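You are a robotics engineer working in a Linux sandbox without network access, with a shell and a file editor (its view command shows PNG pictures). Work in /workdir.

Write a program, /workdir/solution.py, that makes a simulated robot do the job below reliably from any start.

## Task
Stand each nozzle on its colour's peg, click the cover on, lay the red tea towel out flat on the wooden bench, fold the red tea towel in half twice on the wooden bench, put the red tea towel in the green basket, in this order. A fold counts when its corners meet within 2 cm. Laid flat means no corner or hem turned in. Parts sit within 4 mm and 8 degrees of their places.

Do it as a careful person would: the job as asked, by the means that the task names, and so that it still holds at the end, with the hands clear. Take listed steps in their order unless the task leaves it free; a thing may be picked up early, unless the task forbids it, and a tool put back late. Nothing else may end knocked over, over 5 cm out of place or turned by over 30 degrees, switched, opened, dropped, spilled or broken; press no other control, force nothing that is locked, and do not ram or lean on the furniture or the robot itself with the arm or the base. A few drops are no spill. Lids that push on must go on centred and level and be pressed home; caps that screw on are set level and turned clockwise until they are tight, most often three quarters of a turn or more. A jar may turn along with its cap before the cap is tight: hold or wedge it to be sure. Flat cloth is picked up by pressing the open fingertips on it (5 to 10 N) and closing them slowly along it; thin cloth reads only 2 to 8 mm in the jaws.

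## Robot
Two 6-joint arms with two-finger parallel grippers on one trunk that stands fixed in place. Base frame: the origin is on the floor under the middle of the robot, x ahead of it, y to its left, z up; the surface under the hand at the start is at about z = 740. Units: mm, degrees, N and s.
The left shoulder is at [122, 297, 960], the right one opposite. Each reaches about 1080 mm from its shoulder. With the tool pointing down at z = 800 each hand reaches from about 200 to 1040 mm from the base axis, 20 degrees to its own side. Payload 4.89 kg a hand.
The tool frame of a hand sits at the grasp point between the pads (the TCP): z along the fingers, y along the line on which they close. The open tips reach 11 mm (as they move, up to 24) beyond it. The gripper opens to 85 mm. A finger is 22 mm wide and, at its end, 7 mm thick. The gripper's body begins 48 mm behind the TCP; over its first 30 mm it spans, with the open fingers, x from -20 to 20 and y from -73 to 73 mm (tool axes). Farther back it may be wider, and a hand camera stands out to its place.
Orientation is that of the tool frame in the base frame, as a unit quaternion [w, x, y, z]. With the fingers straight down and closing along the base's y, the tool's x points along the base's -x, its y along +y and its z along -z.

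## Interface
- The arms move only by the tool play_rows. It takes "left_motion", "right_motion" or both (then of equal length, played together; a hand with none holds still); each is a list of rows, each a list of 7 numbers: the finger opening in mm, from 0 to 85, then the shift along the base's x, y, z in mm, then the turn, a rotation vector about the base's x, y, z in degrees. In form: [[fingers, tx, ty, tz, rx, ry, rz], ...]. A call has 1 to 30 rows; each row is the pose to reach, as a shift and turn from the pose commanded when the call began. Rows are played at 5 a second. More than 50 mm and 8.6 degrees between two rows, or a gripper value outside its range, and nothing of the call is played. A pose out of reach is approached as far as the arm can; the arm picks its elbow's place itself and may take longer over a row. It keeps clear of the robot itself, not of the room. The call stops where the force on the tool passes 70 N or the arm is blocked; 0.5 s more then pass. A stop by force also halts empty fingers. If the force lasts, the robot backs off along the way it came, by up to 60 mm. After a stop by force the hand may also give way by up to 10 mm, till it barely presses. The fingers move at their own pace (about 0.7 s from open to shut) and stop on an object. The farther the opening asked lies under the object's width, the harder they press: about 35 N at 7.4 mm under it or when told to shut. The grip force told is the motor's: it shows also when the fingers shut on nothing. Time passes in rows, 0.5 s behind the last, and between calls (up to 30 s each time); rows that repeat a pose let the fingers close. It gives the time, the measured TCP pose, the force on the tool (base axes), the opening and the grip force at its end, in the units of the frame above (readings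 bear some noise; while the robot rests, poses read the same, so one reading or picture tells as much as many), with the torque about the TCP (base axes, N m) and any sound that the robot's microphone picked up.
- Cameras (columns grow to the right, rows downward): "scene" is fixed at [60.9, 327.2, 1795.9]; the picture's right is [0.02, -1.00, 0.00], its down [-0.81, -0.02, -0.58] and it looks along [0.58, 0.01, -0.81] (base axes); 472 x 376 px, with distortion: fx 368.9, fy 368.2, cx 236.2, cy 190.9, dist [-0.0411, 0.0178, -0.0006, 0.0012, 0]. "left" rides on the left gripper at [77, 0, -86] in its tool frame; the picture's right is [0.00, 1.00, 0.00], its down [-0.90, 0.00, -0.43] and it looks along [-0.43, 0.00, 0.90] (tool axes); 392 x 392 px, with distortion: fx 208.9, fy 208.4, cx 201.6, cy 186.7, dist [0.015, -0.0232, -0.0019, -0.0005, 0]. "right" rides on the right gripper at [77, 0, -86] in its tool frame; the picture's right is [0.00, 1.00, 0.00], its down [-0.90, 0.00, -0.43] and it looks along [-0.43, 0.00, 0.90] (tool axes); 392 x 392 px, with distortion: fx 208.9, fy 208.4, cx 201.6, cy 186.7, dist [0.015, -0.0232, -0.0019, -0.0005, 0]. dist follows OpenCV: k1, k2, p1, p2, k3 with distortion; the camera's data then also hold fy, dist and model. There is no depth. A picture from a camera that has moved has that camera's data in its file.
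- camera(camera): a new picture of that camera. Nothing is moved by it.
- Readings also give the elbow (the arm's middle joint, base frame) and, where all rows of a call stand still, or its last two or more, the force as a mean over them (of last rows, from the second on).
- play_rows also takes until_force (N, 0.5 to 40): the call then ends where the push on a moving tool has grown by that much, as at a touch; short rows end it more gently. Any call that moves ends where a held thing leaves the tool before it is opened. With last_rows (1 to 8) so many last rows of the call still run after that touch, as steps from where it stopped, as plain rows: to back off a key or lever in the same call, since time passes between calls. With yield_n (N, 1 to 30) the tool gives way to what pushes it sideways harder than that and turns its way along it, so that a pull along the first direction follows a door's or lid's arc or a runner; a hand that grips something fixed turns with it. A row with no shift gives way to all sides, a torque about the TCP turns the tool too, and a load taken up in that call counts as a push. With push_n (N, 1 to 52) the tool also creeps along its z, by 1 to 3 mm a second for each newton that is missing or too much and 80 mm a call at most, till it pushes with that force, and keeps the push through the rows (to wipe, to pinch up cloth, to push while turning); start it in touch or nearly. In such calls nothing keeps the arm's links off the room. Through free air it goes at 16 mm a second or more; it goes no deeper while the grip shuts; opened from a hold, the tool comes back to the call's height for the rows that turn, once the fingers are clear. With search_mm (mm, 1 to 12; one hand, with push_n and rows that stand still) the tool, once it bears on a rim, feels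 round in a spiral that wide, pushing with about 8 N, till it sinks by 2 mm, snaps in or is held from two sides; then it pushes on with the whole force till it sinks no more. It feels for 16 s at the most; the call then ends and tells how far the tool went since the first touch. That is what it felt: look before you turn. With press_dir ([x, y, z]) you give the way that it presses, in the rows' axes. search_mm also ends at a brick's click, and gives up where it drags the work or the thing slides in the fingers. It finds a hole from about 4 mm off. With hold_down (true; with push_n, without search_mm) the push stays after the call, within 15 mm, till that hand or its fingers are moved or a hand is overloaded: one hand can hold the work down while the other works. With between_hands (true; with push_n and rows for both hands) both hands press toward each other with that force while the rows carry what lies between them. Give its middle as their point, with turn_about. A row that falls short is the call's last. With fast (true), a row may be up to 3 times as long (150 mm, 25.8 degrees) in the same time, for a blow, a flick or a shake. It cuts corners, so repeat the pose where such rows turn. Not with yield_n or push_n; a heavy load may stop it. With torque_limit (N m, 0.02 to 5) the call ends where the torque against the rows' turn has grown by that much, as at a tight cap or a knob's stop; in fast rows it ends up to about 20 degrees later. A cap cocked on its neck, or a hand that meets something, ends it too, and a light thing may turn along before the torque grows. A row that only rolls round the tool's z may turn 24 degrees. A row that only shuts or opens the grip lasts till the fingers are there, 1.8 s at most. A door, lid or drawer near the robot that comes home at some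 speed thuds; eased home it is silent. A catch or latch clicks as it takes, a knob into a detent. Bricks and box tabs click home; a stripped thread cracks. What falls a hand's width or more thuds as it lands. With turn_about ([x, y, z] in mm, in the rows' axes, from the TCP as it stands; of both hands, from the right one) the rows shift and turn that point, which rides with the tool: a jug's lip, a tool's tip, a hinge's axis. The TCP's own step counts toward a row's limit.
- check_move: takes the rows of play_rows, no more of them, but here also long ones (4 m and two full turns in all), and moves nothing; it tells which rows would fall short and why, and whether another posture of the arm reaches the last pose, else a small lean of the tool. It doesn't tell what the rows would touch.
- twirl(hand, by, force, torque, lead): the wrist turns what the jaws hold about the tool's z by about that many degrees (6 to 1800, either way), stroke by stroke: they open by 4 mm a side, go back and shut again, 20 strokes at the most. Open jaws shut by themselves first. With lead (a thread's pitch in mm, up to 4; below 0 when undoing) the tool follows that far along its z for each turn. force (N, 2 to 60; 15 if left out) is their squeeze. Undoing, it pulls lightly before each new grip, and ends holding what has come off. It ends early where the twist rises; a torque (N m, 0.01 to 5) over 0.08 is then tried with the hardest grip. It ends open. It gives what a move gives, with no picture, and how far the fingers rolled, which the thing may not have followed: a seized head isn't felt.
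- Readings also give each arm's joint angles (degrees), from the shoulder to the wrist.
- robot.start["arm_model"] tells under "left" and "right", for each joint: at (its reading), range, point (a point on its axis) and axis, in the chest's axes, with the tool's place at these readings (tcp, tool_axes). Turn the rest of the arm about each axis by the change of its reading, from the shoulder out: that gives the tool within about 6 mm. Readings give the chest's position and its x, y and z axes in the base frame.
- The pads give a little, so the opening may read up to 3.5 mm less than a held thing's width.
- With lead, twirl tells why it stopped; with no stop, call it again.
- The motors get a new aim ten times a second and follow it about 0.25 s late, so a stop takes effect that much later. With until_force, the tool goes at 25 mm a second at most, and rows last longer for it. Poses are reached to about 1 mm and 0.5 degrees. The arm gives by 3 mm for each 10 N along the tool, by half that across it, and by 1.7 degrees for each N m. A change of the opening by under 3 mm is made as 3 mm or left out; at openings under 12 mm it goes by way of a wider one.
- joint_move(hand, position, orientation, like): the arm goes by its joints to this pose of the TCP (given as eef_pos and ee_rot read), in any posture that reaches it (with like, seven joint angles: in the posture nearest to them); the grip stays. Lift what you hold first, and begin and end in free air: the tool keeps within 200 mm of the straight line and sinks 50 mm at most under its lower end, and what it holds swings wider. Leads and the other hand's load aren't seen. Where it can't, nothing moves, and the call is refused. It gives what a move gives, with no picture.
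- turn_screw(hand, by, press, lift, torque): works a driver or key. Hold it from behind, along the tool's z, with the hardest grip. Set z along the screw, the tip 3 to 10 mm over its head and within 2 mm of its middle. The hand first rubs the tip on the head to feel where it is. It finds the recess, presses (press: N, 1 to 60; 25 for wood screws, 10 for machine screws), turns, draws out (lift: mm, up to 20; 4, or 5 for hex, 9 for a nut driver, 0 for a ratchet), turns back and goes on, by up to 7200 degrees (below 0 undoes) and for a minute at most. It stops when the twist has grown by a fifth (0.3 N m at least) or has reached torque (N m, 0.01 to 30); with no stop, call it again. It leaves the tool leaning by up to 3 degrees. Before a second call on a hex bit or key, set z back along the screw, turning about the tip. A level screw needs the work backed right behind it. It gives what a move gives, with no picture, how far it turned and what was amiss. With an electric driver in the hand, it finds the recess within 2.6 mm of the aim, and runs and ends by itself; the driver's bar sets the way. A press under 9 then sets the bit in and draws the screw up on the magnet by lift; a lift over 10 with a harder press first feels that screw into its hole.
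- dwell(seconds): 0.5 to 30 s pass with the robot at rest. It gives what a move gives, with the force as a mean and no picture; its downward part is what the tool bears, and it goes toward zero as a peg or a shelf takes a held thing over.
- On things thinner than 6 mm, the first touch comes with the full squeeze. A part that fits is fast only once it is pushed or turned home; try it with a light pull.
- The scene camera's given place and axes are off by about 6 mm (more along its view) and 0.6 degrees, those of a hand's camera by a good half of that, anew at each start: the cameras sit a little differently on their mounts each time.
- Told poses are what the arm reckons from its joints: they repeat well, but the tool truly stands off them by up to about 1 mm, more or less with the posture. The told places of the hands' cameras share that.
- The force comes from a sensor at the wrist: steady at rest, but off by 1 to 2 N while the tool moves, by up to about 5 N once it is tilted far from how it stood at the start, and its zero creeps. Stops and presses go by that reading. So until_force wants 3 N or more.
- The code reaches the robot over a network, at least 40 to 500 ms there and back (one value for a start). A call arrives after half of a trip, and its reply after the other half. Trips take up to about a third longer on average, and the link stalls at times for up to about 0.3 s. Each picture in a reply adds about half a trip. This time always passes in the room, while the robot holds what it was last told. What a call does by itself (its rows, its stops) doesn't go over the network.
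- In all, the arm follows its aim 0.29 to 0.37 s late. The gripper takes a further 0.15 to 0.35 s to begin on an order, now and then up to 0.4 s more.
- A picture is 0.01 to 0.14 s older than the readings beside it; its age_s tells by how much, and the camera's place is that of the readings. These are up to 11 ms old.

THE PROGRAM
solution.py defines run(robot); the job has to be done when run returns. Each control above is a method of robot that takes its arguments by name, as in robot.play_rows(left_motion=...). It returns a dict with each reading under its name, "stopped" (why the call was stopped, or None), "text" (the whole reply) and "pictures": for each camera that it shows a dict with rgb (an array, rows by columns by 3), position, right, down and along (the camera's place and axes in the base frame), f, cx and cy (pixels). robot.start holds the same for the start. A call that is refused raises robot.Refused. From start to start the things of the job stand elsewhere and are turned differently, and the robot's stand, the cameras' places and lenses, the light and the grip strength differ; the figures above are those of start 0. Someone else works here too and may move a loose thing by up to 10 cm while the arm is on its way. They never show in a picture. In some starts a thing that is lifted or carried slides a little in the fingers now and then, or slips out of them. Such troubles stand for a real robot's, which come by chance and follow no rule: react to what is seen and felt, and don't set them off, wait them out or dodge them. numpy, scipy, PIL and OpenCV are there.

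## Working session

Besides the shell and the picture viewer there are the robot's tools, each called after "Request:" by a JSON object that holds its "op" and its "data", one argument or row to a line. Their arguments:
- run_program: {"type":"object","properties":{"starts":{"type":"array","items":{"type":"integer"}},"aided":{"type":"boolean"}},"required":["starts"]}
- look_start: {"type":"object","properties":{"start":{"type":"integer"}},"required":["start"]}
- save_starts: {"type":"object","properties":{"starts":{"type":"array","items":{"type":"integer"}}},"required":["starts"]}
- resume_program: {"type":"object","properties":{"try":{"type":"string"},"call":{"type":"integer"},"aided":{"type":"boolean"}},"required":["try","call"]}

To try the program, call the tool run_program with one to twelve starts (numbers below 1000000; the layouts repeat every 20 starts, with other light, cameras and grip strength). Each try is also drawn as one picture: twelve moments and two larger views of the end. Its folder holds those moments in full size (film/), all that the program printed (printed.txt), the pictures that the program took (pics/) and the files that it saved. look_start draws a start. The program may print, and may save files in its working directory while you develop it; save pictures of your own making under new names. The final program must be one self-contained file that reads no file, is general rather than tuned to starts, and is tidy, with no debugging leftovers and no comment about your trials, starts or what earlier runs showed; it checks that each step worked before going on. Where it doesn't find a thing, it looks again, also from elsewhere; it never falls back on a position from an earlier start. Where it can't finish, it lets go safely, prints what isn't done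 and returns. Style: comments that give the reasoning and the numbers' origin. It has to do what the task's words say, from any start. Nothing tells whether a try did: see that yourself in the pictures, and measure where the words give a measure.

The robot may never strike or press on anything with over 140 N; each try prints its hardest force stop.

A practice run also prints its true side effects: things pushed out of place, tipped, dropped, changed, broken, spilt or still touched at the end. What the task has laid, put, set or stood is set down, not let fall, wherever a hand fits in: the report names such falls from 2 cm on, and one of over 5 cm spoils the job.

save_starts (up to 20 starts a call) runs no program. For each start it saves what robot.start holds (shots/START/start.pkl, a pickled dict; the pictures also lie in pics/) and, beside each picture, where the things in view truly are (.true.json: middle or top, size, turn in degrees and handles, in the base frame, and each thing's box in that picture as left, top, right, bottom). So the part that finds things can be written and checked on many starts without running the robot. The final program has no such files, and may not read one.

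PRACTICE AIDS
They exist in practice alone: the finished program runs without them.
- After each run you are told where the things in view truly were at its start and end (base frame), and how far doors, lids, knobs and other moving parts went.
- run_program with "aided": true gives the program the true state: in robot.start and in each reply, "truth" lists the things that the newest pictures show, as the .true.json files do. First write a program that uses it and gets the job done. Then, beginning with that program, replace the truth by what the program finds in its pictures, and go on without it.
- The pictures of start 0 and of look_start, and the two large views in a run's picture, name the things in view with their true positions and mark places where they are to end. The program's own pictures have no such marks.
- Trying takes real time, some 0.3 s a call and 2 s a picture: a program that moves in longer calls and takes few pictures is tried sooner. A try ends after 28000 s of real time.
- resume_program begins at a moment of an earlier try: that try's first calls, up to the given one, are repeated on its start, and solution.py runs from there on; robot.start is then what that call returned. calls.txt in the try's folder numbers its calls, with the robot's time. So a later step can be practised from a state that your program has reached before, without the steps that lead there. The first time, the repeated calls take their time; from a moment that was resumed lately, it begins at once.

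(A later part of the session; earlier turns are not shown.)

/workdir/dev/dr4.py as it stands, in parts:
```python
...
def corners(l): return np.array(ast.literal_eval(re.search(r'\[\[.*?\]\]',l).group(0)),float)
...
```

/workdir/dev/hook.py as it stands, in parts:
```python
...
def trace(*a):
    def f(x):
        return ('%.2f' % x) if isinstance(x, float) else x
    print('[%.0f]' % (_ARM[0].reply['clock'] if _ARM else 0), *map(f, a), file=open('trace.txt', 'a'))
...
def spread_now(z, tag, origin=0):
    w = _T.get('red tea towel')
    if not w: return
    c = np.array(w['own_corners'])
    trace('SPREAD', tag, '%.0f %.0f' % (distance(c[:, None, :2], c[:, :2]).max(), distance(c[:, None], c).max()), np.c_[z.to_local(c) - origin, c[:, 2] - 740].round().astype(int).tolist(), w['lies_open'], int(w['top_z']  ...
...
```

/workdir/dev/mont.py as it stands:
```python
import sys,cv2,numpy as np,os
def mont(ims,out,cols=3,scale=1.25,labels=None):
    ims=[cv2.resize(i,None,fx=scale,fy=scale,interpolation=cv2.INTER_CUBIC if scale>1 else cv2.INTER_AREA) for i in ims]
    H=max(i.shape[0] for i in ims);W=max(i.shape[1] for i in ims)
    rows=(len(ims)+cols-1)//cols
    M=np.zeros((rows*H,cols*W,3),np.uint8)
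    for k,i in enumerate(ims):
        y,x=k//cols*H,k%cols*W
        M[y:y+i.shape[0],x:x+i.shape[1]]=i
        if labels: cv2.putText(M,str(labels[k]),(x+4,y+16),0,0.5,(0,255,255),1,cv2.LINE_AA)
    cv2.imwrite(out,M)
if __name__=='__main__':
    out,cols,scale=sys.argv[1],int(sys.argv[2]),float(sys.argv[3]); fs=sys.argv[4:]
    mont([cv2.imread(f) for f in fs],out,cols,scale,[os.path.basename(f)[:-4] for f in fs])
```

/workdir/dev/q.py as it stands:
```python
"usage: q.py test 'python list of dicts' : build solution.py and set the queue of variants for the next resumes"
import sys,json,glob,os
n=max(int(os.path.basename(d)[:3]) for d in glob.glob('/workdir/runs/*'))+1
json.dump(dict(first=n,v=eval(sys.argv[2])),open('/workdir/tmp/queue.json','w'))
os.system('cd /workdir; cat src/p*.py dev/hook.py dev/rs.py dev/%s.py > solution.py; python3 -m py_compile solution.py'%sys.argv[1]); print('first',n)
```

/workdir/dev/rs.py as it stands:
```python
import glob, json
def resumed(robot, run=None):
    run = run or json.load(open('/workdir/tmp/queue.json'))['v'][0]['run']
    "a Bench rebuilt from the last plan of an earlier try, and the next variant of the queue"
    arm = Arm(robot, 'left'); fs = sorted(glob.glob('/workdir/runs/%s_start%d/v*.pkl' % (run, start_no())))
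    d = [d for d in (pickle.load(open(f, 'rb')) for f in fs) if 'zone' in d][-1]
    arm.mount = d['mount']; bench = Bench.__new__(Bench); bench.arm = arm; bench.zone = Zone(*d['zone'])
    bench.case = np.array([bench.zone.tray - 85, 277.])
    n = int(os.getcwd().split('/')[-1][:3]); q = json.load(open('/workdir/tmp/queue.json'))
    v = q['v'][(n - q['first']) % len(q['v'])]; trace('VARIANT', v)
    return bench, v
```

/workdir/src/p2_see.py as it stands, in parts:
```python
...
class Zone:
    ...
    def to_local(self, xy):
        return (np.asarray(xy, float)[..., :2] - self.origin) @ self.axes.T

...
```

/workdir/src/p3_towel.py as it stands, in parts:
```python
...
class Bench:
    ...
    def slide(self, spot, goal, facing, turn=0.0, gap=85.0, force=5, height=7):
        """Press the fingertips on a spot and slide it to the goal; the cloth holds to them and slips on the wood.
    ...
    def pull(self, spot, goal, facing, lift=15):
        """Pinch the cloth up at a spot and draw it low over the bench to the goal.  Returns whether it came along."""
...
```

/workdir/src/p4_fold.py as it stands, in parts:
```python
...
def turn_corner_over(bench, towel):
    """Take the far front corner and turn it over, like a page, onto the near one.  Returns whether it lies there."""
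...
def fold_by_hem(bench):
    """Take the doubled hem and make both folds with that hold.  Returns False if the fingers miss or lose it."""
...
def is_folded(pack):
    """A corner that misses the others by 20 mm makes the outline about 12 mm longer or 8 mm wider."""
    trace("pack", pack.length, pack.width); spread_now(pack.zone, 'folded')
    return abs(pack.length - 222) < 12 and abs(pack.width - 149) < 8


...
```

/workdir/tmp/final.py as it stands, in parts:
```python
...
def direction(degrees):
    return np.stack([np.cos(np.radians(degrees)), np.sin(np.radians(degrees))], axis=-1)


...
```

```bash
cd /workdir && cat src/p0_head.py src/p6_run.py; cat dev/dr4.py
```

```text
"""Stand six nozzles on their pegs, click the cover on, spread a tea towel, fold it twice, put it in its basket.

Units are mm, degrees and N in the robot's base frame.  The left hand does all the work, as the right one does not
reach the free part of the bench.  Every place comes from the left hand's camera; the constants below are sizes of
the robot and of the parts.
"""
import itertools

import cv2
import numpy as np
from scipy import ndimage
from scipy.optimize import least_squares
from scipy.spatial.transform import Rotation

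BENCH = 740.0            # height of the work top, from the robot's description
SHOULDER = 960.0         # height of the shoulders
CAMERA_AHEAD = 77.0      # the hand camera stands this far out along the tool's x
UP = np.array([0.0, 0.0, 1.0])


class Failed(Exception):
    """A step of the job could not be done."""


# ---------------------------------------------------------------------------------------------------- geometry

def unit(vector):
    vector = np.asarray(vector, float)
    return vector / max(np.linalg.norm(vector), 1e-9)


def distance(p, q):
    return np.linalg.norm(np.asarray(p, float) - q, axis=-1)


def heading(vector):
    return float(np.degrees(np.arctan2(vector[1], vector[0])))


def direction(degrees):
    return np.stack([np.cos(np.radians(degrees)), np.sin(np.radians(degrees))], axis=-1)


def left_of(vector):
    return np.array([-vector[1], vector[0]])


def wrap(degrees, period=360.0):
    return (degrees + period / 2) % period - period / 2


def at(xy, z):
    """Points of the plane lifted to the height z."""
    xy = np.asarray(xy, float)
    return np.concatenate([xy, np.full(xy.shape[:-1] + (1,), float(z))], axis=-1)


def circle(xy, z, radius, count=36):
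    return at(np.asarray(xy) + radius * direction(np.arange(count) * 360 / count), z)


def turned(axis, degrees):
    return Rotation.from_rotvec(unit(axis) * degrees, degrees=True).as_matrix()


def downward(yaw, lean=0.0):
    """Fingers down, closing across the heading `yaw`, with the camera behind; `lean` tips them along it."""
    return turned(UP, yaw) @ turned([0, 1, 0], -lean) @ np.diag([-1.0, 1.0, -1.0])


def sideways(yaw, pitch, skew=0.0, roll=0.0):
    """A hand whose jaws lie in the plane of a cloth that runs away along `yaw` and `pitch` degrees downward.

    `skew` turns the fingers to the left within that plane.  The camera is on the right, or with a roll of -180
    on the left.
    """
    across = at(direction(yaw + 90), 0)
    return turned(across, pitch) @ turned(UP, skew) @ turned(across, -90) @ downward(yaw + 90) @ turned(UP, roll)


def tip_reach(gap):
    """How far the fingertips lie beyond the TCP: they swing on 57 mm links, from 11 mm open to 24 mm shut."""
    return np.sqrt(57.0 ** 2 - (gap / 2 - 6) ** 2) - 33.0


# --------------------------------------------------------------------------------------------------------- arm

class Arm:
    """One arm, moved by absolute poses."""

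    def __init__(self, robot, hand):
        self.robot, self.hand = robot, hand
        self.axis = np.array(robot.start["arm_model"][hand]["point"][0][:2])
        self.mount = np.zeros(6)      # shift and turn of the camera off its told place, in its own axes
        self.asked_gap = 85.0
        self._read(robot.start)

    def _read(self, reply):
        self.reply = reply
        self.position = np.array(reply[self.hand + "_eef_pos"], float)
        w, x, y, z = reply[self.hand + "_ee_rot"]
        self.axes = Rotation.from_quat([x, y, z, w]).as_matrix()
        self.force = np.array(reply[self.hand + "_force"], float)
        self.gap = reply[self.hand + "_finger_gap"]
        # Rows count from the commanded pose, which under load lies beyond the measured one by the arm's give:
        # 0.3 mm/N along the tool and half that across.  Readings under 2.5 N may be the sensor's drift.
        self.commanded = self.position.copy()
        if np.linalg.norm(self.force) > 2.5:
            self.commanded -= self.axes @ (self.axes.T @ self.force * [0.15, 0.15, 0.3])

    def _motion(self, poses):
        return {self.hand + "_motion": [[float(gap), *map(float, position - self.commanded),
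                                         *map(float, Rotation.from_matrix(axes @ self.axes.T).as_rotvec(degrees=True))]
                                        for gap, position, axes in poses]}

    def can_go(self, *waypoints):
        """Whether the robot finds these poses within its reach and clear of its own body."""
        reply = self.robot.check_move(**self._motion([(self.asked_gap, *pose) for pose in waypoints]))
        return "fall short" not in reply["text"]

    def play(self, poses, **options):
        """Play (gap, position, axes) rows.  Returns why the call was stopped, or None."""
        for first in range(0, len(poses), 30):
            part = poses[first:first + 30]
            self._read(self.robot.play_rows(**self._motion(part), **options))
            self.asked_gap = part[-1][0]
            if self.reply["stopped"]:
                return self.reply["stopped"]
            # A row that is out of reach ends a call without a word.
            if not options and distance(self.position, part[-1][1]) > 20:
                return "a place was out of reach"
        return None

    def move(self, *waypoints, gap=None, step=45.0, rest=1, **options):
        """Go through (position, axes) waypoints on straight lines; axes of None keep the orientation."""
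        gap = self.asked_gap if gap is None else gap
        position, axes, poses = self.commanded, self.axes, []
        for goal, goal_axes in waypoints:
            goal, goal_axes = np.asarray(goal, float), axes if goal_axes is None else goal_axes
            turn = Rotation.from_matrix(goal_axes @ axes.T).as_rotvec(degrees=True)
            # A row may take 50 mm and 8.6 degrees.
            count = max(1, int(np.ceil(max(distance(goal, position) / step, np.linalg.norm(turn) / 7.5))))
            poses += [(gap, position + (goal - position) * share,
                       Rotation.from_rotvec(turn * share, degrees=True).as_matrix() @ axes)
                      for share in np.arange(1, count + 1) / count]
            position, axes = goal, goal_axes
        return self.play(poses + [(gap, position, axes)] * rest, **options)

    def go(self, *waypoints, **options):
        """Move through free air.  Returns False if what the hand held has slipped out, which ends the move."""
        stopped = self.move(*waypoints, **options)
        if stopped and "left the tool" not in stopped:
            raise Failed(f"the arm was stopped on its way ({stopped})")
        return not stopped

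    def travel(self, goal, axes, height, gap=None):
        """Rise to `height`, cross over and come down on the goal."""
        start, goal = self.commanded, np.asarray(goal, float)
        route = [(at(start[:2], height), None)] if start[2] < height - 3 else []
        # The wrist cannot turn through the heading that points back at the arm's base, so a long turn is split.
        before = wrap(heading(self.axes[:, 1]) - 90 - self.outward(start))
        after = wrap(heading(axes[:, 1]) - 90 - self.outward(goal))
        over = at(goal[:2], max(height, goal[2]))
        if abs(after - before) > 140:
            middle = (at(start[:2], max(height, start[2])) + over) / 2
            route.append((middle, downward(self.outward(middle) + (before + after) / 2)))
        route.append((over, axes))
        if goal[2] < height - 0.5:
            route.append((goal, axes))
        if not self.go(*route, gap=gap):
            self.go(*route[-2:], gap=gap)

    def grip(self, gap):
        """Set the fingers and return the opening they come to."""
        self.play([(gap, self.commanded, self.axes)] * 3)
        return self.gap

    def outward(self, xy):
        """Heading of the arm's plane when the hand is at xy; the wrist stands 133 mm to the side of that plane."""
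        offset = np.asarray(xy)[:2] - self.axis
        return heading(offset) + np.degrees(np.arcsin(min(133 / np.linalg.norm(offset), 1)))

    def reaches(self, position, axes):
        """Whether the pose can be reached with the elbow still a little bent; the lengths are the arm model's."""
        wrist = position - 242 * axes[:, 2] - at(self.axis, SHOULDER)
        ahead = at(direction(self.outward(wrist[:2] + self.axis)), 0)
        forearm_end = wrist - 100 * unit(np.cross(axes[:, 2], np.cross(UP, ahead)))
        return np.hypot(forearm_end @ ahead, forearm_end[2]) < 810

    def easy_yaw(self, xy, yaw):
        """Of the two headings that close the fingers on the same line, the one nearer the wrist's middle."""
        return self.outward(xy) + wrap(yaw - self.outward(xy), 180)

    def look(self):
        return View(self.robot.camera(camera=self.hand)["pictures"][self.hand], self.mount)

    def look_down_on(self, xy, z, yaw=None, gap=None, height=860.0):
        """Take a picture with the camera straight above xy and the TCP at the height z."""
        yaw = self.outward(xy) if yaw is None else yaw
        self.travel(at(xy + CAMERA_AHEAD * direction(yaw), z), downward(yaw), min(height, z), gap)
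        return self.look()


# ------------------------------------------------------------------------------------------------------ camera

class View:
    """A picture of a hand camera, with the camera's place corrected by `mount`."""

    def __init__(self, picture, mount):
        self.picture, self.rgb = picture, picture["rgb"]
        told = np.array([picture["right"], picture["down"], picture["along"]], float)
        self.axes = Rotation.from_rotvec(mount[3:], degrees=True).as_matrix() @ told
        self.position = np.array(picture["position"], float) + mount[:3] @ told
        self.lens = np.array([[picture["f"], 0, picture["cx"]], [0, picture["fy"], picture["cy"]], [0, 0, 1]])
        self.distortion = np.array(picture["dist"], float)

    def pixels(self, points):
        local = (np.asarray(points, float) - self.position) @ self.axes.T
        depth = np.maximum(local[..., 2], 1.0)
        x, y = local[..., 0] / depth, local[..., 1] / depth
        k1, k2, p1, p2, k3 = self.distortion
        r2 = np.minimum(x * x + y * y, 2.2)    # beyond the picture's corners the polynomial would fold back
        radial = 1 + r2 * (k1 + r2 * (k2 + r2 * k3))
        u = x * radial + 2 * p1 * x * y + p2 * (r2 + 2 * x * x)
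        v = y * radial + 2 * p2 * x * y + p1 * (r2 + 2 * y * y)
        return np.stack([u, v], axis=-1) * self.lens.diagonal()[:2] + self.lens[:2, 2]

    def on_plane(self, pixel, z):
        x, y = cv2.undistortPoints(np.array([[pixel]], float), self.lens, self.distortion).ravel()
        ray = np.array([x, y, 1.0]) @ self.axes
        return (self.position + ray * (z - self.position[2]) / min(ray[2], -0.05))[:2]

    def sample(self, image, points):
        """Values of an image of this view at a grid of points in the room."""
        where = self.pixels(points).astype(np.float32)
        return cv2.remap(image, where[..., 0], where[..., 1], cv2.INTER_LINEAR)

    def hsv(self):
        return cv2.cvtColor(cv2.GaussianBlur(self.rgb.astype(np.float32) / 255, (0, 0), 0.8), cv2.COLOR_RGB2HSV)


# ------------------------------------------------------------------------------------------------------ the job

def leave(arm, bench):
    """Set down whatever the hand still holds, and lift it clear."""
    if arm.asked_gap < 30 and arm.gap > CLOTH_GAP:
        arm.go((arm.commanded + 25 * UP, None), step=10)
        if bench and bench.zone.to_local(arm.position)[1] < 60:
            # Let go in front of the bench, the towel would fall to the floor.
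            height = max(arm.position[2] - BENCH, 150)
            arm.go((at(arm.position[:2], BENCH + height), None), bench.tips((0, 200), height, 45), step=20)
        arm.move((at(arm.position[:2], BENCH + 15), None), step=5, rest=0, until_force=4)
        arm.grip(min(arm.gap + 14, 85))
        arm.go((arm.commanded - 40 * arm.axes[:, 2], None), step=15)
    arm.go((at(arm.position[:2], max(arm.position[2], CLEAR + 80)), None))


def run(robot):
    arm, bench = Arm(robot, "left"), None
    done = {"nozzles": False, "cover": False, "laying flat": False, "folding": False, "basket": False}
    try:
        park(Arm(robot, "right"))
        case, cover = stand_nozzles(arm)
        done["nozzles"] = True
        case = click_cover(arm, case, cover)
        done["cover"] = True
        bench = Bench(arm, case)
        bench.make_room()
        towel = lay_flat(bench)
        done["laying flat"] = True
        done["folding"] = fold_twice(bench, towel)
        done["folding"] &= put_in_basket(bench)
        done["basket"] = True
    except (Failed, robot.Refused) as problem:
        print("Stopped:", problem)
        trace("FAILED", problem)
    for tidy_up in (lambda: leave(arm, bench), lambda: bench and return_basket(bench)):
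        try:
            tidy_up()
        except (Failed, robot.Refused) as problem:
            print("Could not tidy up:", problem)
    print("Done." if all(done.values()) else "Not done: " + ", ".join(step for step in done if not done[step]))
    trace("TODO", [step for step in done if not done[step]])
import sys,glob,re,ast,numpy as np
def corners(l): return np.array(ast.literal_eval(re.search(r'\[\[.*?\]\]',l).group(0)),float)
f=lambda v:'('+','.join('%.0f'%x for x in v)+')'
for r in sys.argv[1:]:
  for d in sorted(glob.glob(f'runs/{r}_start*'),key=lambda d:int(d.split('start')[-1])):
    L=open(d+'/trace.txt').read().split('\n')
    T=[corners(l) for l in L if 'TOWEL' in l and 'turn_corn' in l][:3]; H=[corners(l) for l in L if 'SPREAD held' in l][:1]
    if len(T)<3: continue
    H=H[0][:,:2]
    print(d[5:].replace('_start','/').ljust(8),'c0',f(T[0][0]),'c1',f(T[0][1]),'c2',f(T[0][2]),'c3',f(T[0][3]),'span %.0f'%np.linalg.norm(T[0][0]-T[0][2]),'drag',f([T[1][2][0]-T[0][2][0],T[2][2][0]-T[1][2][0],H[2][0]-T[2][2][0]]),'c0',f(H[0]-T[0][0]),'c1',f(H[1]-T[0][1]))
```

```bash
cd /workdir && cat runs/130_start111/trace.txt | cut -c1-220; ls runs/130_start111; python3 dev/dr4.py 116 117 118 119 120 121 122 123 124 125 2>/dev/null | cut -c1-170
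```

```text
[544] VARIANT {'run': '127'}
[546] TOWEL 0 run [[175, 414], [-110, 424], [-139, -8], [153, -17]] [1, 1, 6, -4] 0.99 10 seen 0.991 442 294 [[-137, -9], [150, -18], [174, 415], [-110, 421]]
[546] flat? 99.08 6.67 7.77
[555] slide [152.  392.6] [137.  272.6] 0.00 38 None [ 1.7 -1.9  6.9] [ 0.4 -0.7 -5.6]
[560] TOWEL 1 turn_corn [[179, 289], [-75, 417], [-139, -8], [153, -17]] [9, 1, 6, -4] 0.86 32 seen 0.037 89 71 [[69, 27], [70, -23], [150, -19], [153, 50]]
[560] far [151. -20.] [156.9 -17. ]
[574] hem 142.00 2.00 [-3.2  0.9  1.6]
[574] REL far [[37, 292, 9], [-217, 420, 1], [-281, -5, 6], [12, -16, 5]]
[582] TOWEL 2 turn_corn [[174, 270], [-77, 414], [-172, -9], [-137, -1]] [3, 1, 2, 47] 0.66 48 seen 0.040 88 74 [[-92, -26], [-93, 48], [-157, 51], [-169, -12]]
[582] hover [-167.  -13.] [-39.7 -10.8]
[585] TOWEL 3 turn_corn [[158, 235], [-74, 405], [-209, -3], [-176, -6]] [4, 1, 4, 45] 0.64 45 seen 0.036 87 77 [[-131, -29], [-129, 39], [-183, 53], [-206, -5]]
[587] turned 8 [ 6.  17.1] [-204.5  -10. ] True 1.70
[587] SPREAD held 426 427 [[140, 205, 4], [-73, 396, 1], [-225, 15, 10], [-214, -7, 22]] 0.60 32
[601] TOWEL 5 doubled_h [[143, 207], [-75, 393], [-232, 10], [-212, -8]] [4, 1, 10, 17] 0.61 31 seen 0.597 426 277 [[-230, 3], [-71, -9], [145, 217], [-76, 393]]
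[601] cone [-86.3 391.6] [18.9 54.1] [-188.1  -29.3] -7.57
[607] slide [-52.7 305.8] [-48.2 318.8] 0.00 0.00 None [-2.5  1.2  5.7] [-0.1  0.1 -5.3]
[611] TOWEL 6 doubled_h [[142, 208], [-70, 401], [-224, 16], [-207, -2]] [5, 1, 10, 18] 0.62 32 seen 0.604 428 277 [[-224, 10], [-77, -20], [145, 216], [-71, 400]]
[611] cone [-83.6 400.3] [18.5 54.2] [-182.3  -21.5] -7.21
[617] slide [-49.4 314.7] [-47.5 320.3] 0.00 0.00 None [-2.   1.1  5.2] [-0.4  0.8 -5.4]
[621] TOWEL 7 doubled_h [[142, 208], [-68, 403], [-224, 18], [-205, 1]] [5, 1, 11, 18] 0.62 32 seen 0.605 428 276 [[-223, 13], [-77, -20], [144, 216], [-69, 402]]
[621] cone [-81.6 402.2] [18.8 54.1] [-181.4  -19.4] -6.11
[634] hem -175.97 2.50 [-0.2 -1.6  2.7]
[634] snapped 0.00
[634] REL held [[318, 213, -3], [108, 409, -7], [-47, 25, 6], [-17, 6, 13]]
[634] hem skew 16.13 16.13 14.35
[642] REL hang [[-31, 5, -434], [-47, -1, -429], [-55, -13, 0], [-22, 16, -1]]
[654] REL drawn [[-69, -419, -12], [-98, -414, -12], [-56, 11, 0], [-30, 11, -1]]
[659] TOWEL 8 fold_by_h [[-119, 4], [-148, 9], [-132, 228], [-99, 239]] [1, 1, 178, 176] 0.34 184 seen 0.321 267 166 [[-147, 13], [14, -13], [2, 250], [-128, 254]]
[659] free end [-149.6    0. ] [ 4.4 57.1] 160.06 6.93
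[663] goal [-91.    4.8]
[663] REL down [[-28, -1, -16], [-58, 3, -16], [-56, 1, -4], [-22, 8, 13]]
[674] TOWEL 9 run [[-119, 4], [-149, 9], [-147, 5], [-118, 7]] [1, 1, 7, 22] 0.29 25 seen 0.278 222 167 [[-148, 4], [13, -10], [33, 200], [-132, 214]]
[674] pack 221.97 167.02
[674] SPREAD folded 30 37 [[-119, 4, 1], [-149, 9, 1], [-147, 5, 7], [-118, 7, 22]] 0.29 25
calls.txt
film
film.png
pics
printed.txt
solution.py
trace.txt
v00.jpg
v00.pkl
v01.jpg
v01.pkl
v02.jpg
v02.pkl
v03.jpg
v03.pkl
v04.jpg
v04.pkl
v05.jpg
v05.pkl
v06.jpg
v06.pkl
v07.jpg
v07.pkl
v08.jpg
v08.pkl
v09.jpg
v09.pkl
116/89   c0 (172,289) c1 (-84,419) c2 (-144,-8) c3 (149,-15) span 434 drag (-20,-17,-15) c0 (-27,-52) c1 (2,-10)
116/90   c0 (171,284) c1 (-82,422) c2 (-147,-5) c3 (145,-12) span 430 drag (-12,-2,0) c0 (-9,-19) c1 (0,-2)
116/91   c0 (167,288) c1 (-90,421) c2 (-147,-4) c3 (146,-10) span 429 drag (-34,-10,-5) c0 (-29,-47) c1 (0,-11)
116/92   c0 (169,286) c1 (-88,419) c2 (-152,-10) c3 (141,-14) span 437 drag (-16,-2,0) c0 (-18,-31) c1 (2,-4)
116/93   c0 (162,286) c1 (-93,421) c2 (-154,-7) c3 (139,-12) span 431 drag (-34,-9,-3) c0 (-24,-44) c1 (2,-11)
116/94   c0 (172,286) c1 (-83,420) c2 (-153,-5) c3 (141,-14) span 436 drag (-33,-3,0) c0 (-25,-41) c1 (1,-7)
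116/95   c0 (172,292) c1 (-89,419) c2 (-157,-7) c3 (139,-15) span 445 drag (-22,-2,0) c0 (-25,-37) c1 (0,-6)
116/96   c0 (161,292) c1 (-87,419) c2 (-150,-5) c3 (140,-15) span 430 drag (-22,-15,-4) c0 (-28,-52) c1 (-2,-7)
116/97   c0 (164,290) c1 (-91,418) c2 (-148,-10) c3 (143,-14) span 433 drag (-10,-3,0) c0 (-5,-30) c1 (2,-4)
116/98   c0 (165,291) c1 (-92,423) c2 (-148,-7) c3 (147,-13) span 432 drag (-33,-21,-9) c0 (-34,-60) c1 (-1,-18)
116/99   c0 (167,290) c1 (-84,420) c2 (-147,-5) c3 (145,-14) span 431 drag (-12,0,-1) c0 (-12,-29) c1 (0,-2)
116/101  c0 (156,291) c1 (-96,419) c2 (-157,-6) c3 (134,-18) span 431 drag (-11,-2,0) c0 (-8,-30) c1 (0,-1)
```

```bash
cd /workdir && cat > dev/g22.py <<'EOF'
def truth(bench):
    w = _T['red tea towel']; return np.c_[bench.zone.to_local(w['own_corners']), np.array(w['own_corners'])[:, 2] - 740]
V = {}
def slacken(bench, towel):
    T0 = truth(bench)
    spot = towel.corners[2] - 22
    if V.get('pinch'):
        spot = towel.corners[2] - 30
        bench.pull(spot, spot + V['by'], direction(45), V.get('lift', 15))
    else:
        bench.slide(spot, spot + V['by'], direction(90), gap=0)
    bench.towel(); trace('PRE', (truth(bench) - T0).round().astype(int).tolist())

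@guarded
def run(robot):
    bench, v = resumed(robot); V.update(v)
    towel = bench.towel()
    turn_corner_over(bench, towel); bench.towel(); spread_now(bench.zone, 'free')
    if v.get('all'):
        fold_by_hem(bench); is_folded(bench.towel())
EOF
python3 dev/q.py g22 "[dict(run='127',by=[-140,-45]),dict(run='127',by=[-90,-85]),dict(run='127',by=[-140,-45],pinch=1)]"
```

```text
first 131
```

Request:
{"op": "resume_program", "data": {
  "try": "127_start111",
  "call": 256,
  "aided": true
}}

```text
start 111: the program ran to its end; ended at 606 s after 28 calls; force stops 0; side effects: towel basket was pushed out of place; picture: runs/131_start111/film.png
truly, at the start (base frame, mm): red piping nozzle middle [583.0, 233.0, 766.0], turned -135.0 degrees; orange piping nozzle middle [474.0, 257.0, 766.0], turned -135.0 degrees; yellow piping nozzle middle [651.0, 165.0, 766.0], turned -135.0 degrees; green piping nozzle middle [516.0, 300.0, 766.0], turned -135.0 degrees; blue piping nozzle middle [608.0, 123.0, 766.0], turned -135.0 degrees; purple piping nozzle middle [541.0, 190.0, 766.0], turned -135.0 degrees; case cover middle [610.0, 370.0, 784.0], turned -135.0 degrees; red tea towel middle [846.0, 495.0, 759.0], its own corners [[944.0, 497.0, 741.0], [928.0, 422.0, 741.0], [731.0, 543.0, 741.0], [847.0, 643.0, 741.0]], 26% lying open; wooden bench top [996.0, 362.0, 740.0], turned -135.0 degrees; towel basket top [1039.0, 665.0, 744.0], turned -111.0 degrees; nozzle tray middle [617.0, 267.0, 746.0], turned -135.0 degrees; nozzle case middle [721.0, 260.0, 765.0], turned -135.0 degrees; nozzle leaflet middle [969.0, -50.0, 873.0], turned -135.0 degrees
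truly, at the end (base frame, mm): red piping nozzle middle [699.0, 229.0, 782.0], turned 107.0 degrees; orange piping nozzle middle [737.0, 220.0, 782.0], turned -137.0 degrees; yellow piping nozzle middle [764.0, 247.0, 782.0], turned -92.0 degrees; green piping nozzle middle [753.0, 284.0, 782.0], turned 150.0 degrees; blue piping nozzle middle [716.0, 294.0, 782.0], turned -102.0 degrees; purple piping nozzle middle [688.0, 266.0, 782.0], turned 58.0 degrees; case cover middle [725.0, 257.0, 793.0], turned -101.0 degrees; red tea towel middle [778.0, 484.0, 744.0], its own corners [[995.0, 529.0, 741.0], [912.0, 287.0, 741.0], [548.0, 492.0, 729.0], [576.0, 508.0, 759.0]], 59% lying open; wooden bench top [996.0, 362.0, 740.0], turned -135.0 degrees; towel basket top [1094.0, 719.0, 744.0], turned -111.0 degrees; nozzle case middle [725.0, 257.0, 765.0], turned -135.0 degrees
```

Request:
{"op": "resume_program", "data": {
  "try": "127_start111",
  "call": 256,
  "aided": true
}}

```text
start 111: the program ran to its end; ended at 611 s after 28 calls; force stops 0; side effects: towel basket was pushed out of place; picture: runs/132_start111/film.png
truly, at the start (base frame, mm): red piping nozzle middle [583.0, 233.0, 766.0], turned -135.0 degrees; orange piping nozzle middle [474.0, 257.0, 766.0], turned -135.0 degrees; yellow piping nozzle middle [651.0, 165.0, 766.0], turned -135.0 degrees; green piping nozzle middle [516.0, 300.0, 766.0], turned -135.0 degrees; blue piping nozzle middle [608.0, 123.0, 766.0], turned -135.0 degrees; purple piping nozzle middle [541.0, 190.0, 766.0], turned -135.0 degrees; case cover middle [610.0, 370.0, 784.0], turned -135.0 degrees; red tea towel middle [846.0, 495.0, 759.0], its own corners [[944.0, 497.0, 741.0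], [928.0, 422.0, 741.0], [731.0, 543.0, 741.0], [847.0, 643.0, 741.0]], 26% lying open; wooden bench top [996.0, 362.0, 740.0], turned -135.0 degrees; towel basket top [1039.0, 665.0, 744.0], turned -111.0 degrees; nozzle tray middle [617.0, 267.0, 746.0], turned -135.0 degrees; nozzle case middle [721.0, 260.0, 765.0], turned -135.0 degrees; nozzle leaflet middle [969.0, -50.0, 873.0], turned -135.0 degrees
truly, at the end (base frame, mm): red piping nozzle middle [699.0, 229.0, 782.0], turned 107.0 degrees; orange piping nozzle middle [737.0, 220.0, 782.0], turned -137.0 degrees; yellow piping nozzle middle [764.0, 247.0, 782.0], turned -92.0 degrees; green piping nozzle middle [753.0, 284.0, 782.0], turned 150.0 degrees; blue piping nozzle middle [716.0, 294.0, 782.0], turned -102.0 degrees; purple piping nozzle middle [688.0, 266.0, 782.0], turned 58.0 degrees; case cover middle [725.0, 257.0, 793.0], turned -101.0 degrees; red tea towel middle [802.0, 490.0, 744.0], its own corners [[991.0, 569.0, 743.0], [944.0, 289.0, 741.0], [584.0, 525.0, 733.0], [585.0, 530.0, 751.0]], 61% lying open; wooden bench top [996.0, 362.0, 740.0], turned -135.0 degrees; towel basket top [1094.0, 719.0, 744.0], turned -111.0 degrees; nozzle case middle [725.0, 257.0, 765.0], turned -135.0 degrees
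```

Request:
{"op": "resume_program", "data": {
  "try": "127_start111",
  "call": 256,
  "aided": true
}}

```text
start 111: the program ran to its end; ended at 597 s after 21 calls; force stops 0; side effects: towel basket was pushed out of place; picture: runs/133_start111/film.png
truly, at the start (base frame, mm): red piping nozzle middle [583.0, 233.0, 766.0], turned -135.0 degrees; orange piping nozzle middle [474.0, 257.0, 766.0], turned -135.0 degrees; yellow piping nozzle middle [651.0, 165.0, 766.0], turned -135.0 degrees; green piping nozzle middle [516.0, 300.0, 766.0], turned -135.0 degrees; blue piping nozzle middle [608.0, 123.0, 766.0], turned -135.0 degrees; purple piping nozzle middle [541.0, 190.0, 766.0], turned -135.0 degrees; case cover middle [610.0, 370.0, 784.0], turned -135.0 degrees; red tea towel middle [846.0, 495.0, 759.0], its own corners [[944.0, 497.0, 741.0], [928.0, 422.0, 741.0], [731.0, 543.0, 741.0], [847.0, 643.0, 741.0]], 26% lying open; wooden bench top [996.0, 362.0, 740.0], turned -135.0 degrees; towel basket top [1039.0, 665.0, 744.0], turned -111.0 degrees; nozzle tray middle [617.0, 267.0, 746.0], turned -135.0 degrees; nozzle case middle [721.0, 260.0, 765.0], turned -135.0 degrees; nozzle leaflet middle [969.0, -50.0, 873.0], turned -135.0 degrees
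truly, at the end (base frame, mm): red piping nozzle middle [699.0, 229.0, 782.0], turned 107.0 degrees; orange piping nozzle middle [737.0, 220.0, 782.0], turned -137.0 degrees; yellow piping nozzle middle [764.0, 247.0, 782.0], turned -92.0 degrees; green piping nozzle middle [753.0, 284.0, 782.0], turned 150.0 degrees; blue piping nozzle middle [716.0, 294.0, 782.0], turned -102.0 degrees; purple piping nozzle middle [688.0, 266.0, 782.0], turned 58.0 degrees; case cover middle [725.0, 257.0, 793.0], turned -101.0 degrees; red tea towel middle [858.0, 497.0, 746.0], its own corners [[1007.0, 413.0, 741.0], [942.0, 274.0, 741.0], [619.0, 558.0, 746.0], [844.0, 745.0, 741.0]], 75% lying open; wooden bench top [996.0, 362.0, 740.0], turned -135.0 degrees; towel basket top [1094.0, 719.0, 744.0], turned -111.0 degrees; nozzle case middle [725.0, 257.0, 765.0], turned -135.0 degrees
```

```bash
cd /workdir; for r in 131 132 133; do cut -c1-130 runs/${r}_start111/trace.txt | grep -v -e REL -e ' hem ' ; echo; done; python3 dev/mont.py /tmp/m.jpg 3 0.6 runs/13[123]_start111/v01.jpg runs/13[123]_start111/v06.jpg
```

```text
[544] VARIANT {'run': '127', 'by': [-140, -45]}
[546] TOWEL 0 run [[175, 414], [-110, 424], [-139, -8], [153, -17]] [1, 1, 6, -4] 0.99 10 seen 0.991 442 294 [[-137, -9], [150, -1
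[556] slide [152.  392.6] [ 12.  347.6] 0.00 38 None [2.  0.2 6.8] [ 0.7 -0.8 -5.6]
[560] TOWEL 1 slacken [[33, 392], [-122, 413], [-134, -16], [156, -1]] [1, 1, -1, 1] 0.83 38 seen 0.830 429 290 [[-131, -11], [157
[560] PRE [[-142, -22, 0], [-12, -11, 0], [6, -8, -7], [3, 16, 5]]
[564] TOWEL 2 turn_corn [[33, 392], [-122, 413], [-134, -16], [156, -1]] [1, 1, -1, 1] 0.83 38 seen 0.031 93 49 [[67, 26], [70, -1
[564] far [154.  -1.] [156.9 -17. ]
[586] TOWEL 3 turn_corn [[122, 345], [-122, 409], [-161, -18], [-136, 10]] [1, 1, -8, 32] 0.63 37 seen 0.040 82 79 [[-89, -30], [-
[586] hover [-159.   -22.5] [-31.7 -20.3]
[589] TOWEL 4 turn_corn [[120, 306], [-118, 399], [-196, -18], [-167, -4]] [1, 1, -16, 31] 0.62 35 seen 0.046 96 88 [[-112, -39], 
[592] turned 8 [ 6.  10.7] [-197.5  -23. ] True 1.10
[592] SPREAD held 450 450 [[116, 278, 1], [-114, 390, 1], [-226, -14, -11], [-203, -2, 18]] 0.59 30
[605] TOWEL 6 run [[116, 278], [-114, 390], [-225, -13], [-194, -4]] [1, 1, -11, 19] 0.59 28 seen 0.581 412 253 [[-217, -5], [-57,
[605] SPREAD free 449 449 [[116, 278, 1], [-114, 390, 1], [-225, -13, -11], [-194, -4, 19]] 0.59 28

[544] VARIANT {'run': '127', 'by': [-90, -85]}
[546] TOWEL 0 run [[175, 414], [-110, 424], [-139, -8], [153, -17]] [1, 1, 6, -4] 0.99 10 seen 0.991 442 294 [[-137, -9], [150, -1
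[555] slide [152.  392.6] [ 62.  307.6] 0.00 38 None [ 2.  -1.1  6. ] [ 0.9  0.2 -5.6]
[560] TOWEL 1 slacken [[99, 328], [-94, 420], [-139, -8], [153, -17]] [1, 1, 6, -3] 0.84 39 seen 0.850 432 294 [[-137, -9], [151, 
[560] PRE [[-76, -87, 0], [16, -3, 0], [1, -1, 0], [0, 0, 1]]
[565] TOWEL 2 turn_corn [[99, 328], [-94, 420], [-139, -8], [153, -17]] [1, 1, 6, -3] 0.84 39 seen 0.040 88 72 [[150, -18], [153, 
[565] far [151. -19.] [156.9 -17. ]
[593] TOWEL 3 turn_corn [[156, 278], [-94, 417], [-156, -11], [-137, -1]] [3, 1, 2, 47] 0.63 47 seen 0.031 73 69 [[-83, -21], [-97
[593] hover [-151.  -14.] [-23.7 -11.8]
[595] TOWEL 4 turn_corn [[146, 257], [-91, 413], [-168, -12], [-161, -6]] [3, 1, -3, 45] 0.61 45 seen 0.025 72 67 [[-168, -14], [-
[598] turned 8 [ 6.  16.7] [-164.  -17.] True 1.70
[598] SPREAD held 433 433 [[142, 247, 3], [-90, 411, 1], [-176, -11, -6], [-175, -13, 21]] 0.61 31
[611] TOWEL 6 run [[142, 247], [-90, 411], [-176, -11], [-172, -13]] [3, 1, -7, 11] 0.61 31 seen 0.603 433 266 [[-171, -13], [-40,
[611] SPREAD free 432 433 [[142, 247, 3], [-90, 411, 1], [-176, -11, -7], [-172, -13, 11]] 0.61 31

[544] VARIANT {'run': '127', 'by': [-140, -45], 'pinch': 1}
[546] TOWEL 0 run [[175, 414], [-110, 424], [-139, -8], [153, -17]] [1, 1, 6, -4] 0.99 10 seen 0.991 442 294 [[-137, -9], [150, -1
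[558] pull [144.  384.6] [  4.  339.6] True 2.00
[564] TOWEL 1 slacken [[42, 368], [-102, 420], [-128, -9], [163, 19]] [1, 1, 6, 1] 0.75 38 seen 0.755 430 290 [[-125, -9], [162, 1
[564] PRE [[-133, -46, 0], [8, -4, 0], [11, -1, 0], [10, 36, 5]]
[568] TOWEL 2 turn_corn [[42, 368], [-102, 420], [-128, -9], [163, 19]] [1, 1, 6, 1] 0.75 38 seen 0.023 101 36 [[68, 26], [70, -2]
[568] far [125.   8.] [156.9 -17. ]
[597] TOWEL 3 run [[42, 368], [-102, 420], [-128, -9], [163, 19]] [1, 1, 6, 1] 0.75 38 seen 0.756 429 289 [[-125, -10], [162, 16],
[597] SPREAD free 481 481 [[42, 368, 1], [-102, 420, 1], [-128, -9, 6], [163, 19, 1]] 0.75 38
```

View /tmp/m.jpg

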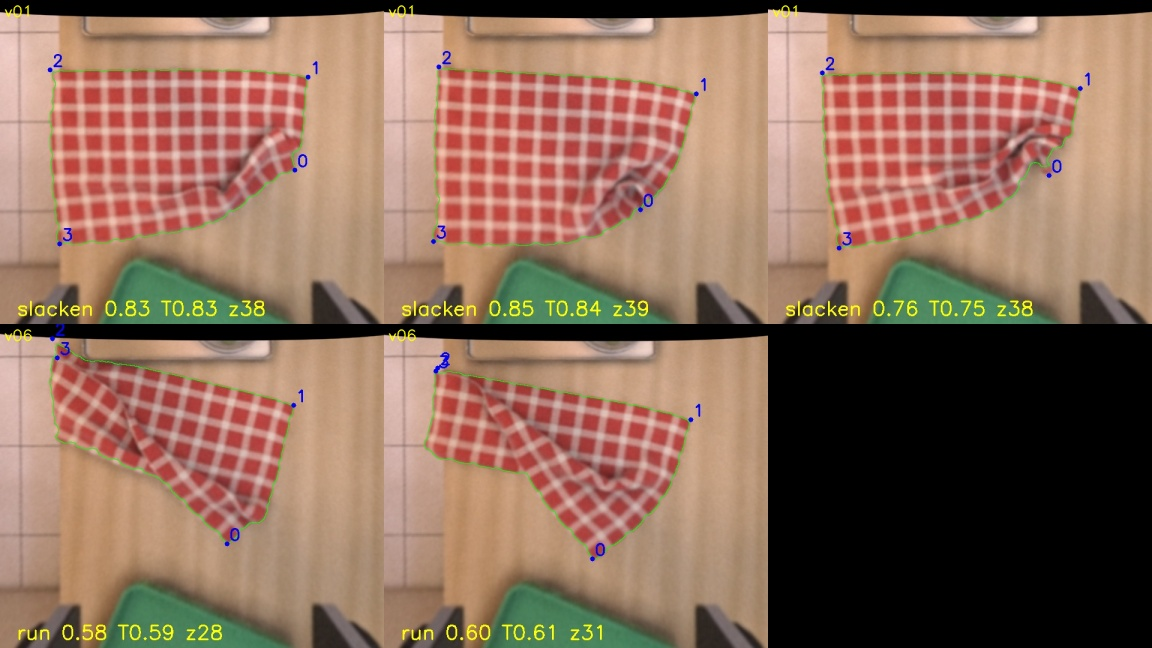

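```bash
cd /workdir && cat > dev/sh22.py <<'EOF'
import sys,glob,re,ast,numpy as np
def corners(l): return np.array(ast.literal_eval(re.search(r'\[\[.*?\]\]',l).group(0)),float)
f=lambda v:'('+','.join('%.0f'%x for x in v)+')'
for r in sys.argv[1:]:
  for d in sorted(glob.glob(f'runs/{r}_start*')):
    L=open(d+'/trace.txt').read().split('\n')
    g=lambda k:[corners(l) for l in L if k in l]
    T=[corners(l) for l in L if 'TOWEL' in l and 'turn_corn' in l]; H=g('SPREAD held'); F=g('SPREAD free'); E=g('SPREAD folded'); T0=g('TOWEL 0')[0]
    v=L[0].split('VARIANT')[1]; v=re.sub(r"'run': '\d+', ?",'',v).replace("'",'')
    if not H: print(d[5:],v,'no turn',[l[:150] for l in L if 'CRASH' in l]); continue
    a=[t[2][0] for t in T]+[H[0][2][0]]
    print(d[5:].replace('_start','/'),v,'| pre c0',f(T[0][0]),'dc1',f(T[0][1]-T0[1]),'dc2',f(T[0][2]-T0[2]),'dc3',f(T[0][3]-T0[3]),'| drag',f(np.diff(a)),'c0',f(H[0][0][:2]),'c2',f(H[0][2]),'| held',f(H[0][3]-H[0][2]),'free',F and f(F[0][3]-F[0][2]), E and [l.split('folded')[1][:7] for l in L if 'SPREAD folded' in l])
EOF
python3 dev/q.py g22 "[dict(run='127',by=[-100,-120]),dict(run='127',by=[-115,-150]),dict(run='127',by=[-65,-110])]"
```

```text
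first 134
```

Request:
{"op": "resume_program", "data": {
  "try": "127_start111",
  "call": 256,
  "aided": true
}}

```text
start 111: the program ran to its end; ended at 605 s after 28 calls; force stops 0; side effects: towel basket was pushed out of place; picture: runs/134_start111/film.png
truly, at the start (base frame, mm): red piping nozzle middle [583.0, 233.0, 766.0], turned -135.0 degrees; orange piping nozzle middle [474.0, 257.0, 766.0], turned -135.0 degrees; yellow piping nozzle middle [651.0, 165.0, 766.0], turned -135.0 degrees; green piping nozzle middle [516.0, 300.0, 766.0], turned -135.0 degrees; blue piping nozzle middle [608.0, 123.0, 766.0], turned -135.0 degrees; purple piping nozzle middle [541.0, 190.0, 766.0], turned -135.0 degrees; case cover middle [610.0, 370.0, 784.0], turned -135.0 degrees; red tea towel middle [846.0, 495.0, 759.0], its own corners [[944.0, 497.0, 741.0], [928.0, 422.0, 741.0], [731.0, 543.0, 741.0], [847.0, 643.0, 741.0]], 26% lying open; wooden bench top [996.0, 362.0, 740.0], turned -135.0 degrees; towel basket top [1039.0, 665.0, 744.0], turned -111.0 degrees; nozzle tray middle [617.0, 267.0, 746.0], turned -135.0 degrees; nozzle case middle [721.0, 260.0, 765.0], turned -135.0 degrees; nozzle leaflet middle [969.0, -50.0, 873.0], turned -135.0 degrees
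truly, at the end (base frame, mm): red piping nozzle middle [699.0, 229.0, 782.0], turned 107.0 degrees; orange piping nozzle middle [737.0, 220.0, 782.0], turned -137.0 degrees; yellow piping nozzle middle [764.0, 247.0, 782.0], turned -92.0 degrees; green piping nozzle middle [753.0, 284.0, 782.0], turned 150.0 degrees; blue piping nozzle middle [716.0, 294.0, 782.0], turned -102.0 degrees; purple piping nozzle middle [688.0, 266.0, 782.0], turned 58.0 degrees; case cover middle [725.0, 257.0, 793.0], turned -101.0 degrees; red tea towel middle [796.0, 488.0, 745.0], its own corners [[980.0, 574.0, 742.0], [946.0, 293.0, 741.0], [575.0, 516.0, 739.0], [578.0, 520.0, 754.0]], 61% lying open; wooden bench top [996.0, 362.0, 740.0], turned -135.0 degrees; towel basket top [1094.0, 719.0, 744.0], turned -111.0 degrees; nozzle case middle [725.0, 257.0, 765.0], turned -135.0 degrees
```

Request:
{"op": "resume_program", "data": {
  "try": "127_start111",
  "call": 256,
  "aided": true
}}

```text
start 111: the program ran to its end; ended at 611 s after 28 calls; force stops 0; side effects: towel basket was pushed out of place; picture: runs/135_start111/film.png
truly, at the start (base frame, mm): red piping nozzle middle [583.0, 233.0, 766.0], turned -135.0 degrees; orange piping nozzle middle [474.0, 257.0, 766.0], turned -135.0 degrees; yellow piping nozzle middle [651.0, 165.0, 766.0], turned -135.0 degrees; green piping nozzle middle [516.0, 300.0, 766.0], turned -135.0 degrees; blue piping nozzle middle [608.0, 123.0, 766.0], turned -135.0 degrees; purple piping nozzle middle [541.0, 190.0, 766.0], turned -135.0 degrees; case cover middle [610.0, 370.0, 784.0], turned -135.0 degrees; red tea towel middle [846.0, 495.0, 759.0], its own corners [[944.0, 497.0, 741.0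], [928.0, 422.0, 741.0], [731.0, 543.0, 741.0], [847.0, 643.0, 741.0]], 26% lying open; wooden bench top [996.0, 362.0, 740.0], turned -135.0 degrees; towel basket top [1039.0, 665.0, 744.0], turned -111.0 degrees; nozzle tray middle [617.0, 267.0, 746.0], turned -135.0 degrees; nozzle case middle [721.0, 260.0, 765.0], turned -135.0 degrees; nozzle leaflet middle [969.0, -50.0, 873.0], turned -135.0 degrees
truly, at the end (base frame, mm): red piping nozzle middle [699.0, 229.0, 782.0], turned 107.0 degrees; orange piping nozzle middle [737.0, 220.0, 782.0], turned -137.0 degrees; yellow piping nozzle middle [764.0, 247.0, 782.0], turned -92.0 degrees; green piping nozzle middle [753.0, 284.0, 782.0], turned 150.0 degrees; blue piping nozzle middle [716.0, 294.0, 782.0], turned -102.0 degrees; purple piping nozzle middle [688.0, 266.0, 782.0], turned 58.0 degrees; case cover middle [725.0, 257.0, 793.0], turned -101.0 degrees; red tea towel middle [793.0, 493.0, 747.0], its own corners [[969.0, 542.0, 741.0], [954.0, 308.0, 741.0], [579.0, 520.0, 738.0], [579.0, 524.0, 751.0]], 55% lying open; wooden bench top [996.0, 362.0, 740.0], turned -135.0 degrees; towel basket top [1094.0, 719.0, 744.0], turned -111.0 degrees; nozzle case middle [725.0, 257.0, 765.0], turned -135.0 degrees
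```

Request:
{"op": "resume_program", "data": {
  "try": "127_start111",
  "call": 256,
  "aided": true
}}

```text
start 111: the program ran to its end; ended at 604 s after 28 calls; force stops 0; side effects: towel basket was pushed out of place; picture: runs/136_start111/film.png
truly, at the start (base frame, mm): red piping nozzle middle [583.0, 233.0, 766.0], turned -135.0 degrees; orange piping nozzle middle [474.0, 257.0, 766.0], turned -135.0 degrees; yellow piping nozzle middle [651.0, 165.0, 766.0], turned -135.0 degrees; green piping nozzle middle [516.0, 300.0, 766.0], turned -135.0 degrees; blue piping nozzle middle [608.0, 123.0, 766.0], turned -135.0 degrees; purple piping nozzle middle [541.0, 190.0, 766.0], turned -135.0 degrees; case cover middle [610.0, 370.0, 784.0], turned -135.0 degrees; red tea towel middle [846.0, 495.0, 759.0], its own corners [[944.0, 497.0, 741.0], [928.0, 422.0, 741.0], [731.0, 543.0, 741.0], [847.0, 643.0, 741.0]], 26% lying open; wooden bench top [996.0, 362.0, 740.0], turned -135.0 degrees; towel basket top [1039.0, 665.0, 744.0], turned -111.0 degrees; nozzle tray middle [617.0, 267.0, 746.0], turned -135.0 degrees; nozzle case middle [721.0, 260.0, 765.0], turned -135.0 degrees; nozzle leaflet middle [969.0, -50.0, 873.0], turned -135.0 degrees
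truly, at the end (base frame, mm): red piping nozzle middle [699.0, 229.0, 782.0], turned 107.0 degrees; orange piping nozzle middle [737.0, 220.0, 782.0], turned -137.0 degrees; yellow piping nozzle middle [764.0, 247.0, 782.0], turned -92.0 degrees; green piping nozzle middle [753.0, 284.0, 782.0], turned 150.0 degrees; blue piping nozzle middle [716.0, 294.0, 782.0], turned -102.0 degrees; purple piping nozzle middle [688.0, 266.0, 782.0], turned 58.0 degrees; case cover middle [725.0, 257.0, 793.0], turned -101.0 degrees; red tea towel middle [797.0, 490.0, 744.0], its own corners [[987.0, 576.0, 743.0], [945.0, 296.0, 741.0], [577.0, 518.0, 732.0], [578.0, 524.0, 751.0]], 61% lying open; wooden bench top [996.0, 362.0, 740.0], turned -135.0 degrees; towel basket top [1094.0, 719.0, 744.0], turned -111.0 degrees; nozzle case middle [725.0, 257.0, 765.0], turned -135.0 degrees
```

```bash
cd /workdir; python3 dev/sh22.py 131 132 134 135 136; python3 dev/mont.py /tmp/m.jpg 3 0.6 runs/13[456]_start111/v01.jpg runs/13[456]_start111/v06.jpg
```

```text
131/111  {by: [-140, -45]} | pre c0 (33,392) dc1 (-12,-11) dc2 (5,-8) dc3 (3,16) | drag (-27,-35,-30) c0 (116,278) c2 (-226,-14,-11) | held (23,12,29) free (31,9,30) []
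132/111  {by: [-90, -85]} | pre c0 (99,328) dc1 (16,-4) dc2 (0,0) dc3 (0,0) | drag (-17,-12,-8) c0 (142,247) c2 (-176,-11,-6) | held (1,-2,27) free (4,-2,18) []
134/111  {by: [-100, -120]} | pre c0 (84,304) dc1 (28,-8) dc2 (0,-1) dc3 (0,1) | drag (-29,-12,-9) c0 (138,236) c2 (-189,-11,-1) | held (0,-1,20) free (5,0,15) []
135/111  {by: [-115, -150]} | pre c0 (70,269) dc1 (45,-18) dc2 (0,-4) dc3 (0,2) | drag (-27,-10,-7) c0 (107,251) c2 (-183,-10,-3) | held (0,-4,22) free (3,-3,13) []
136/111  {by: [-65, -110]} | pre c0 (134,307) dc1 (25,-5) dc2 (0,-1) dc3 (0,0) | drag (-22,-15,-10) c0 (143,239) c2 (-186,-9,-6) | held (3,-5,26) free (5,-3,19) []
```

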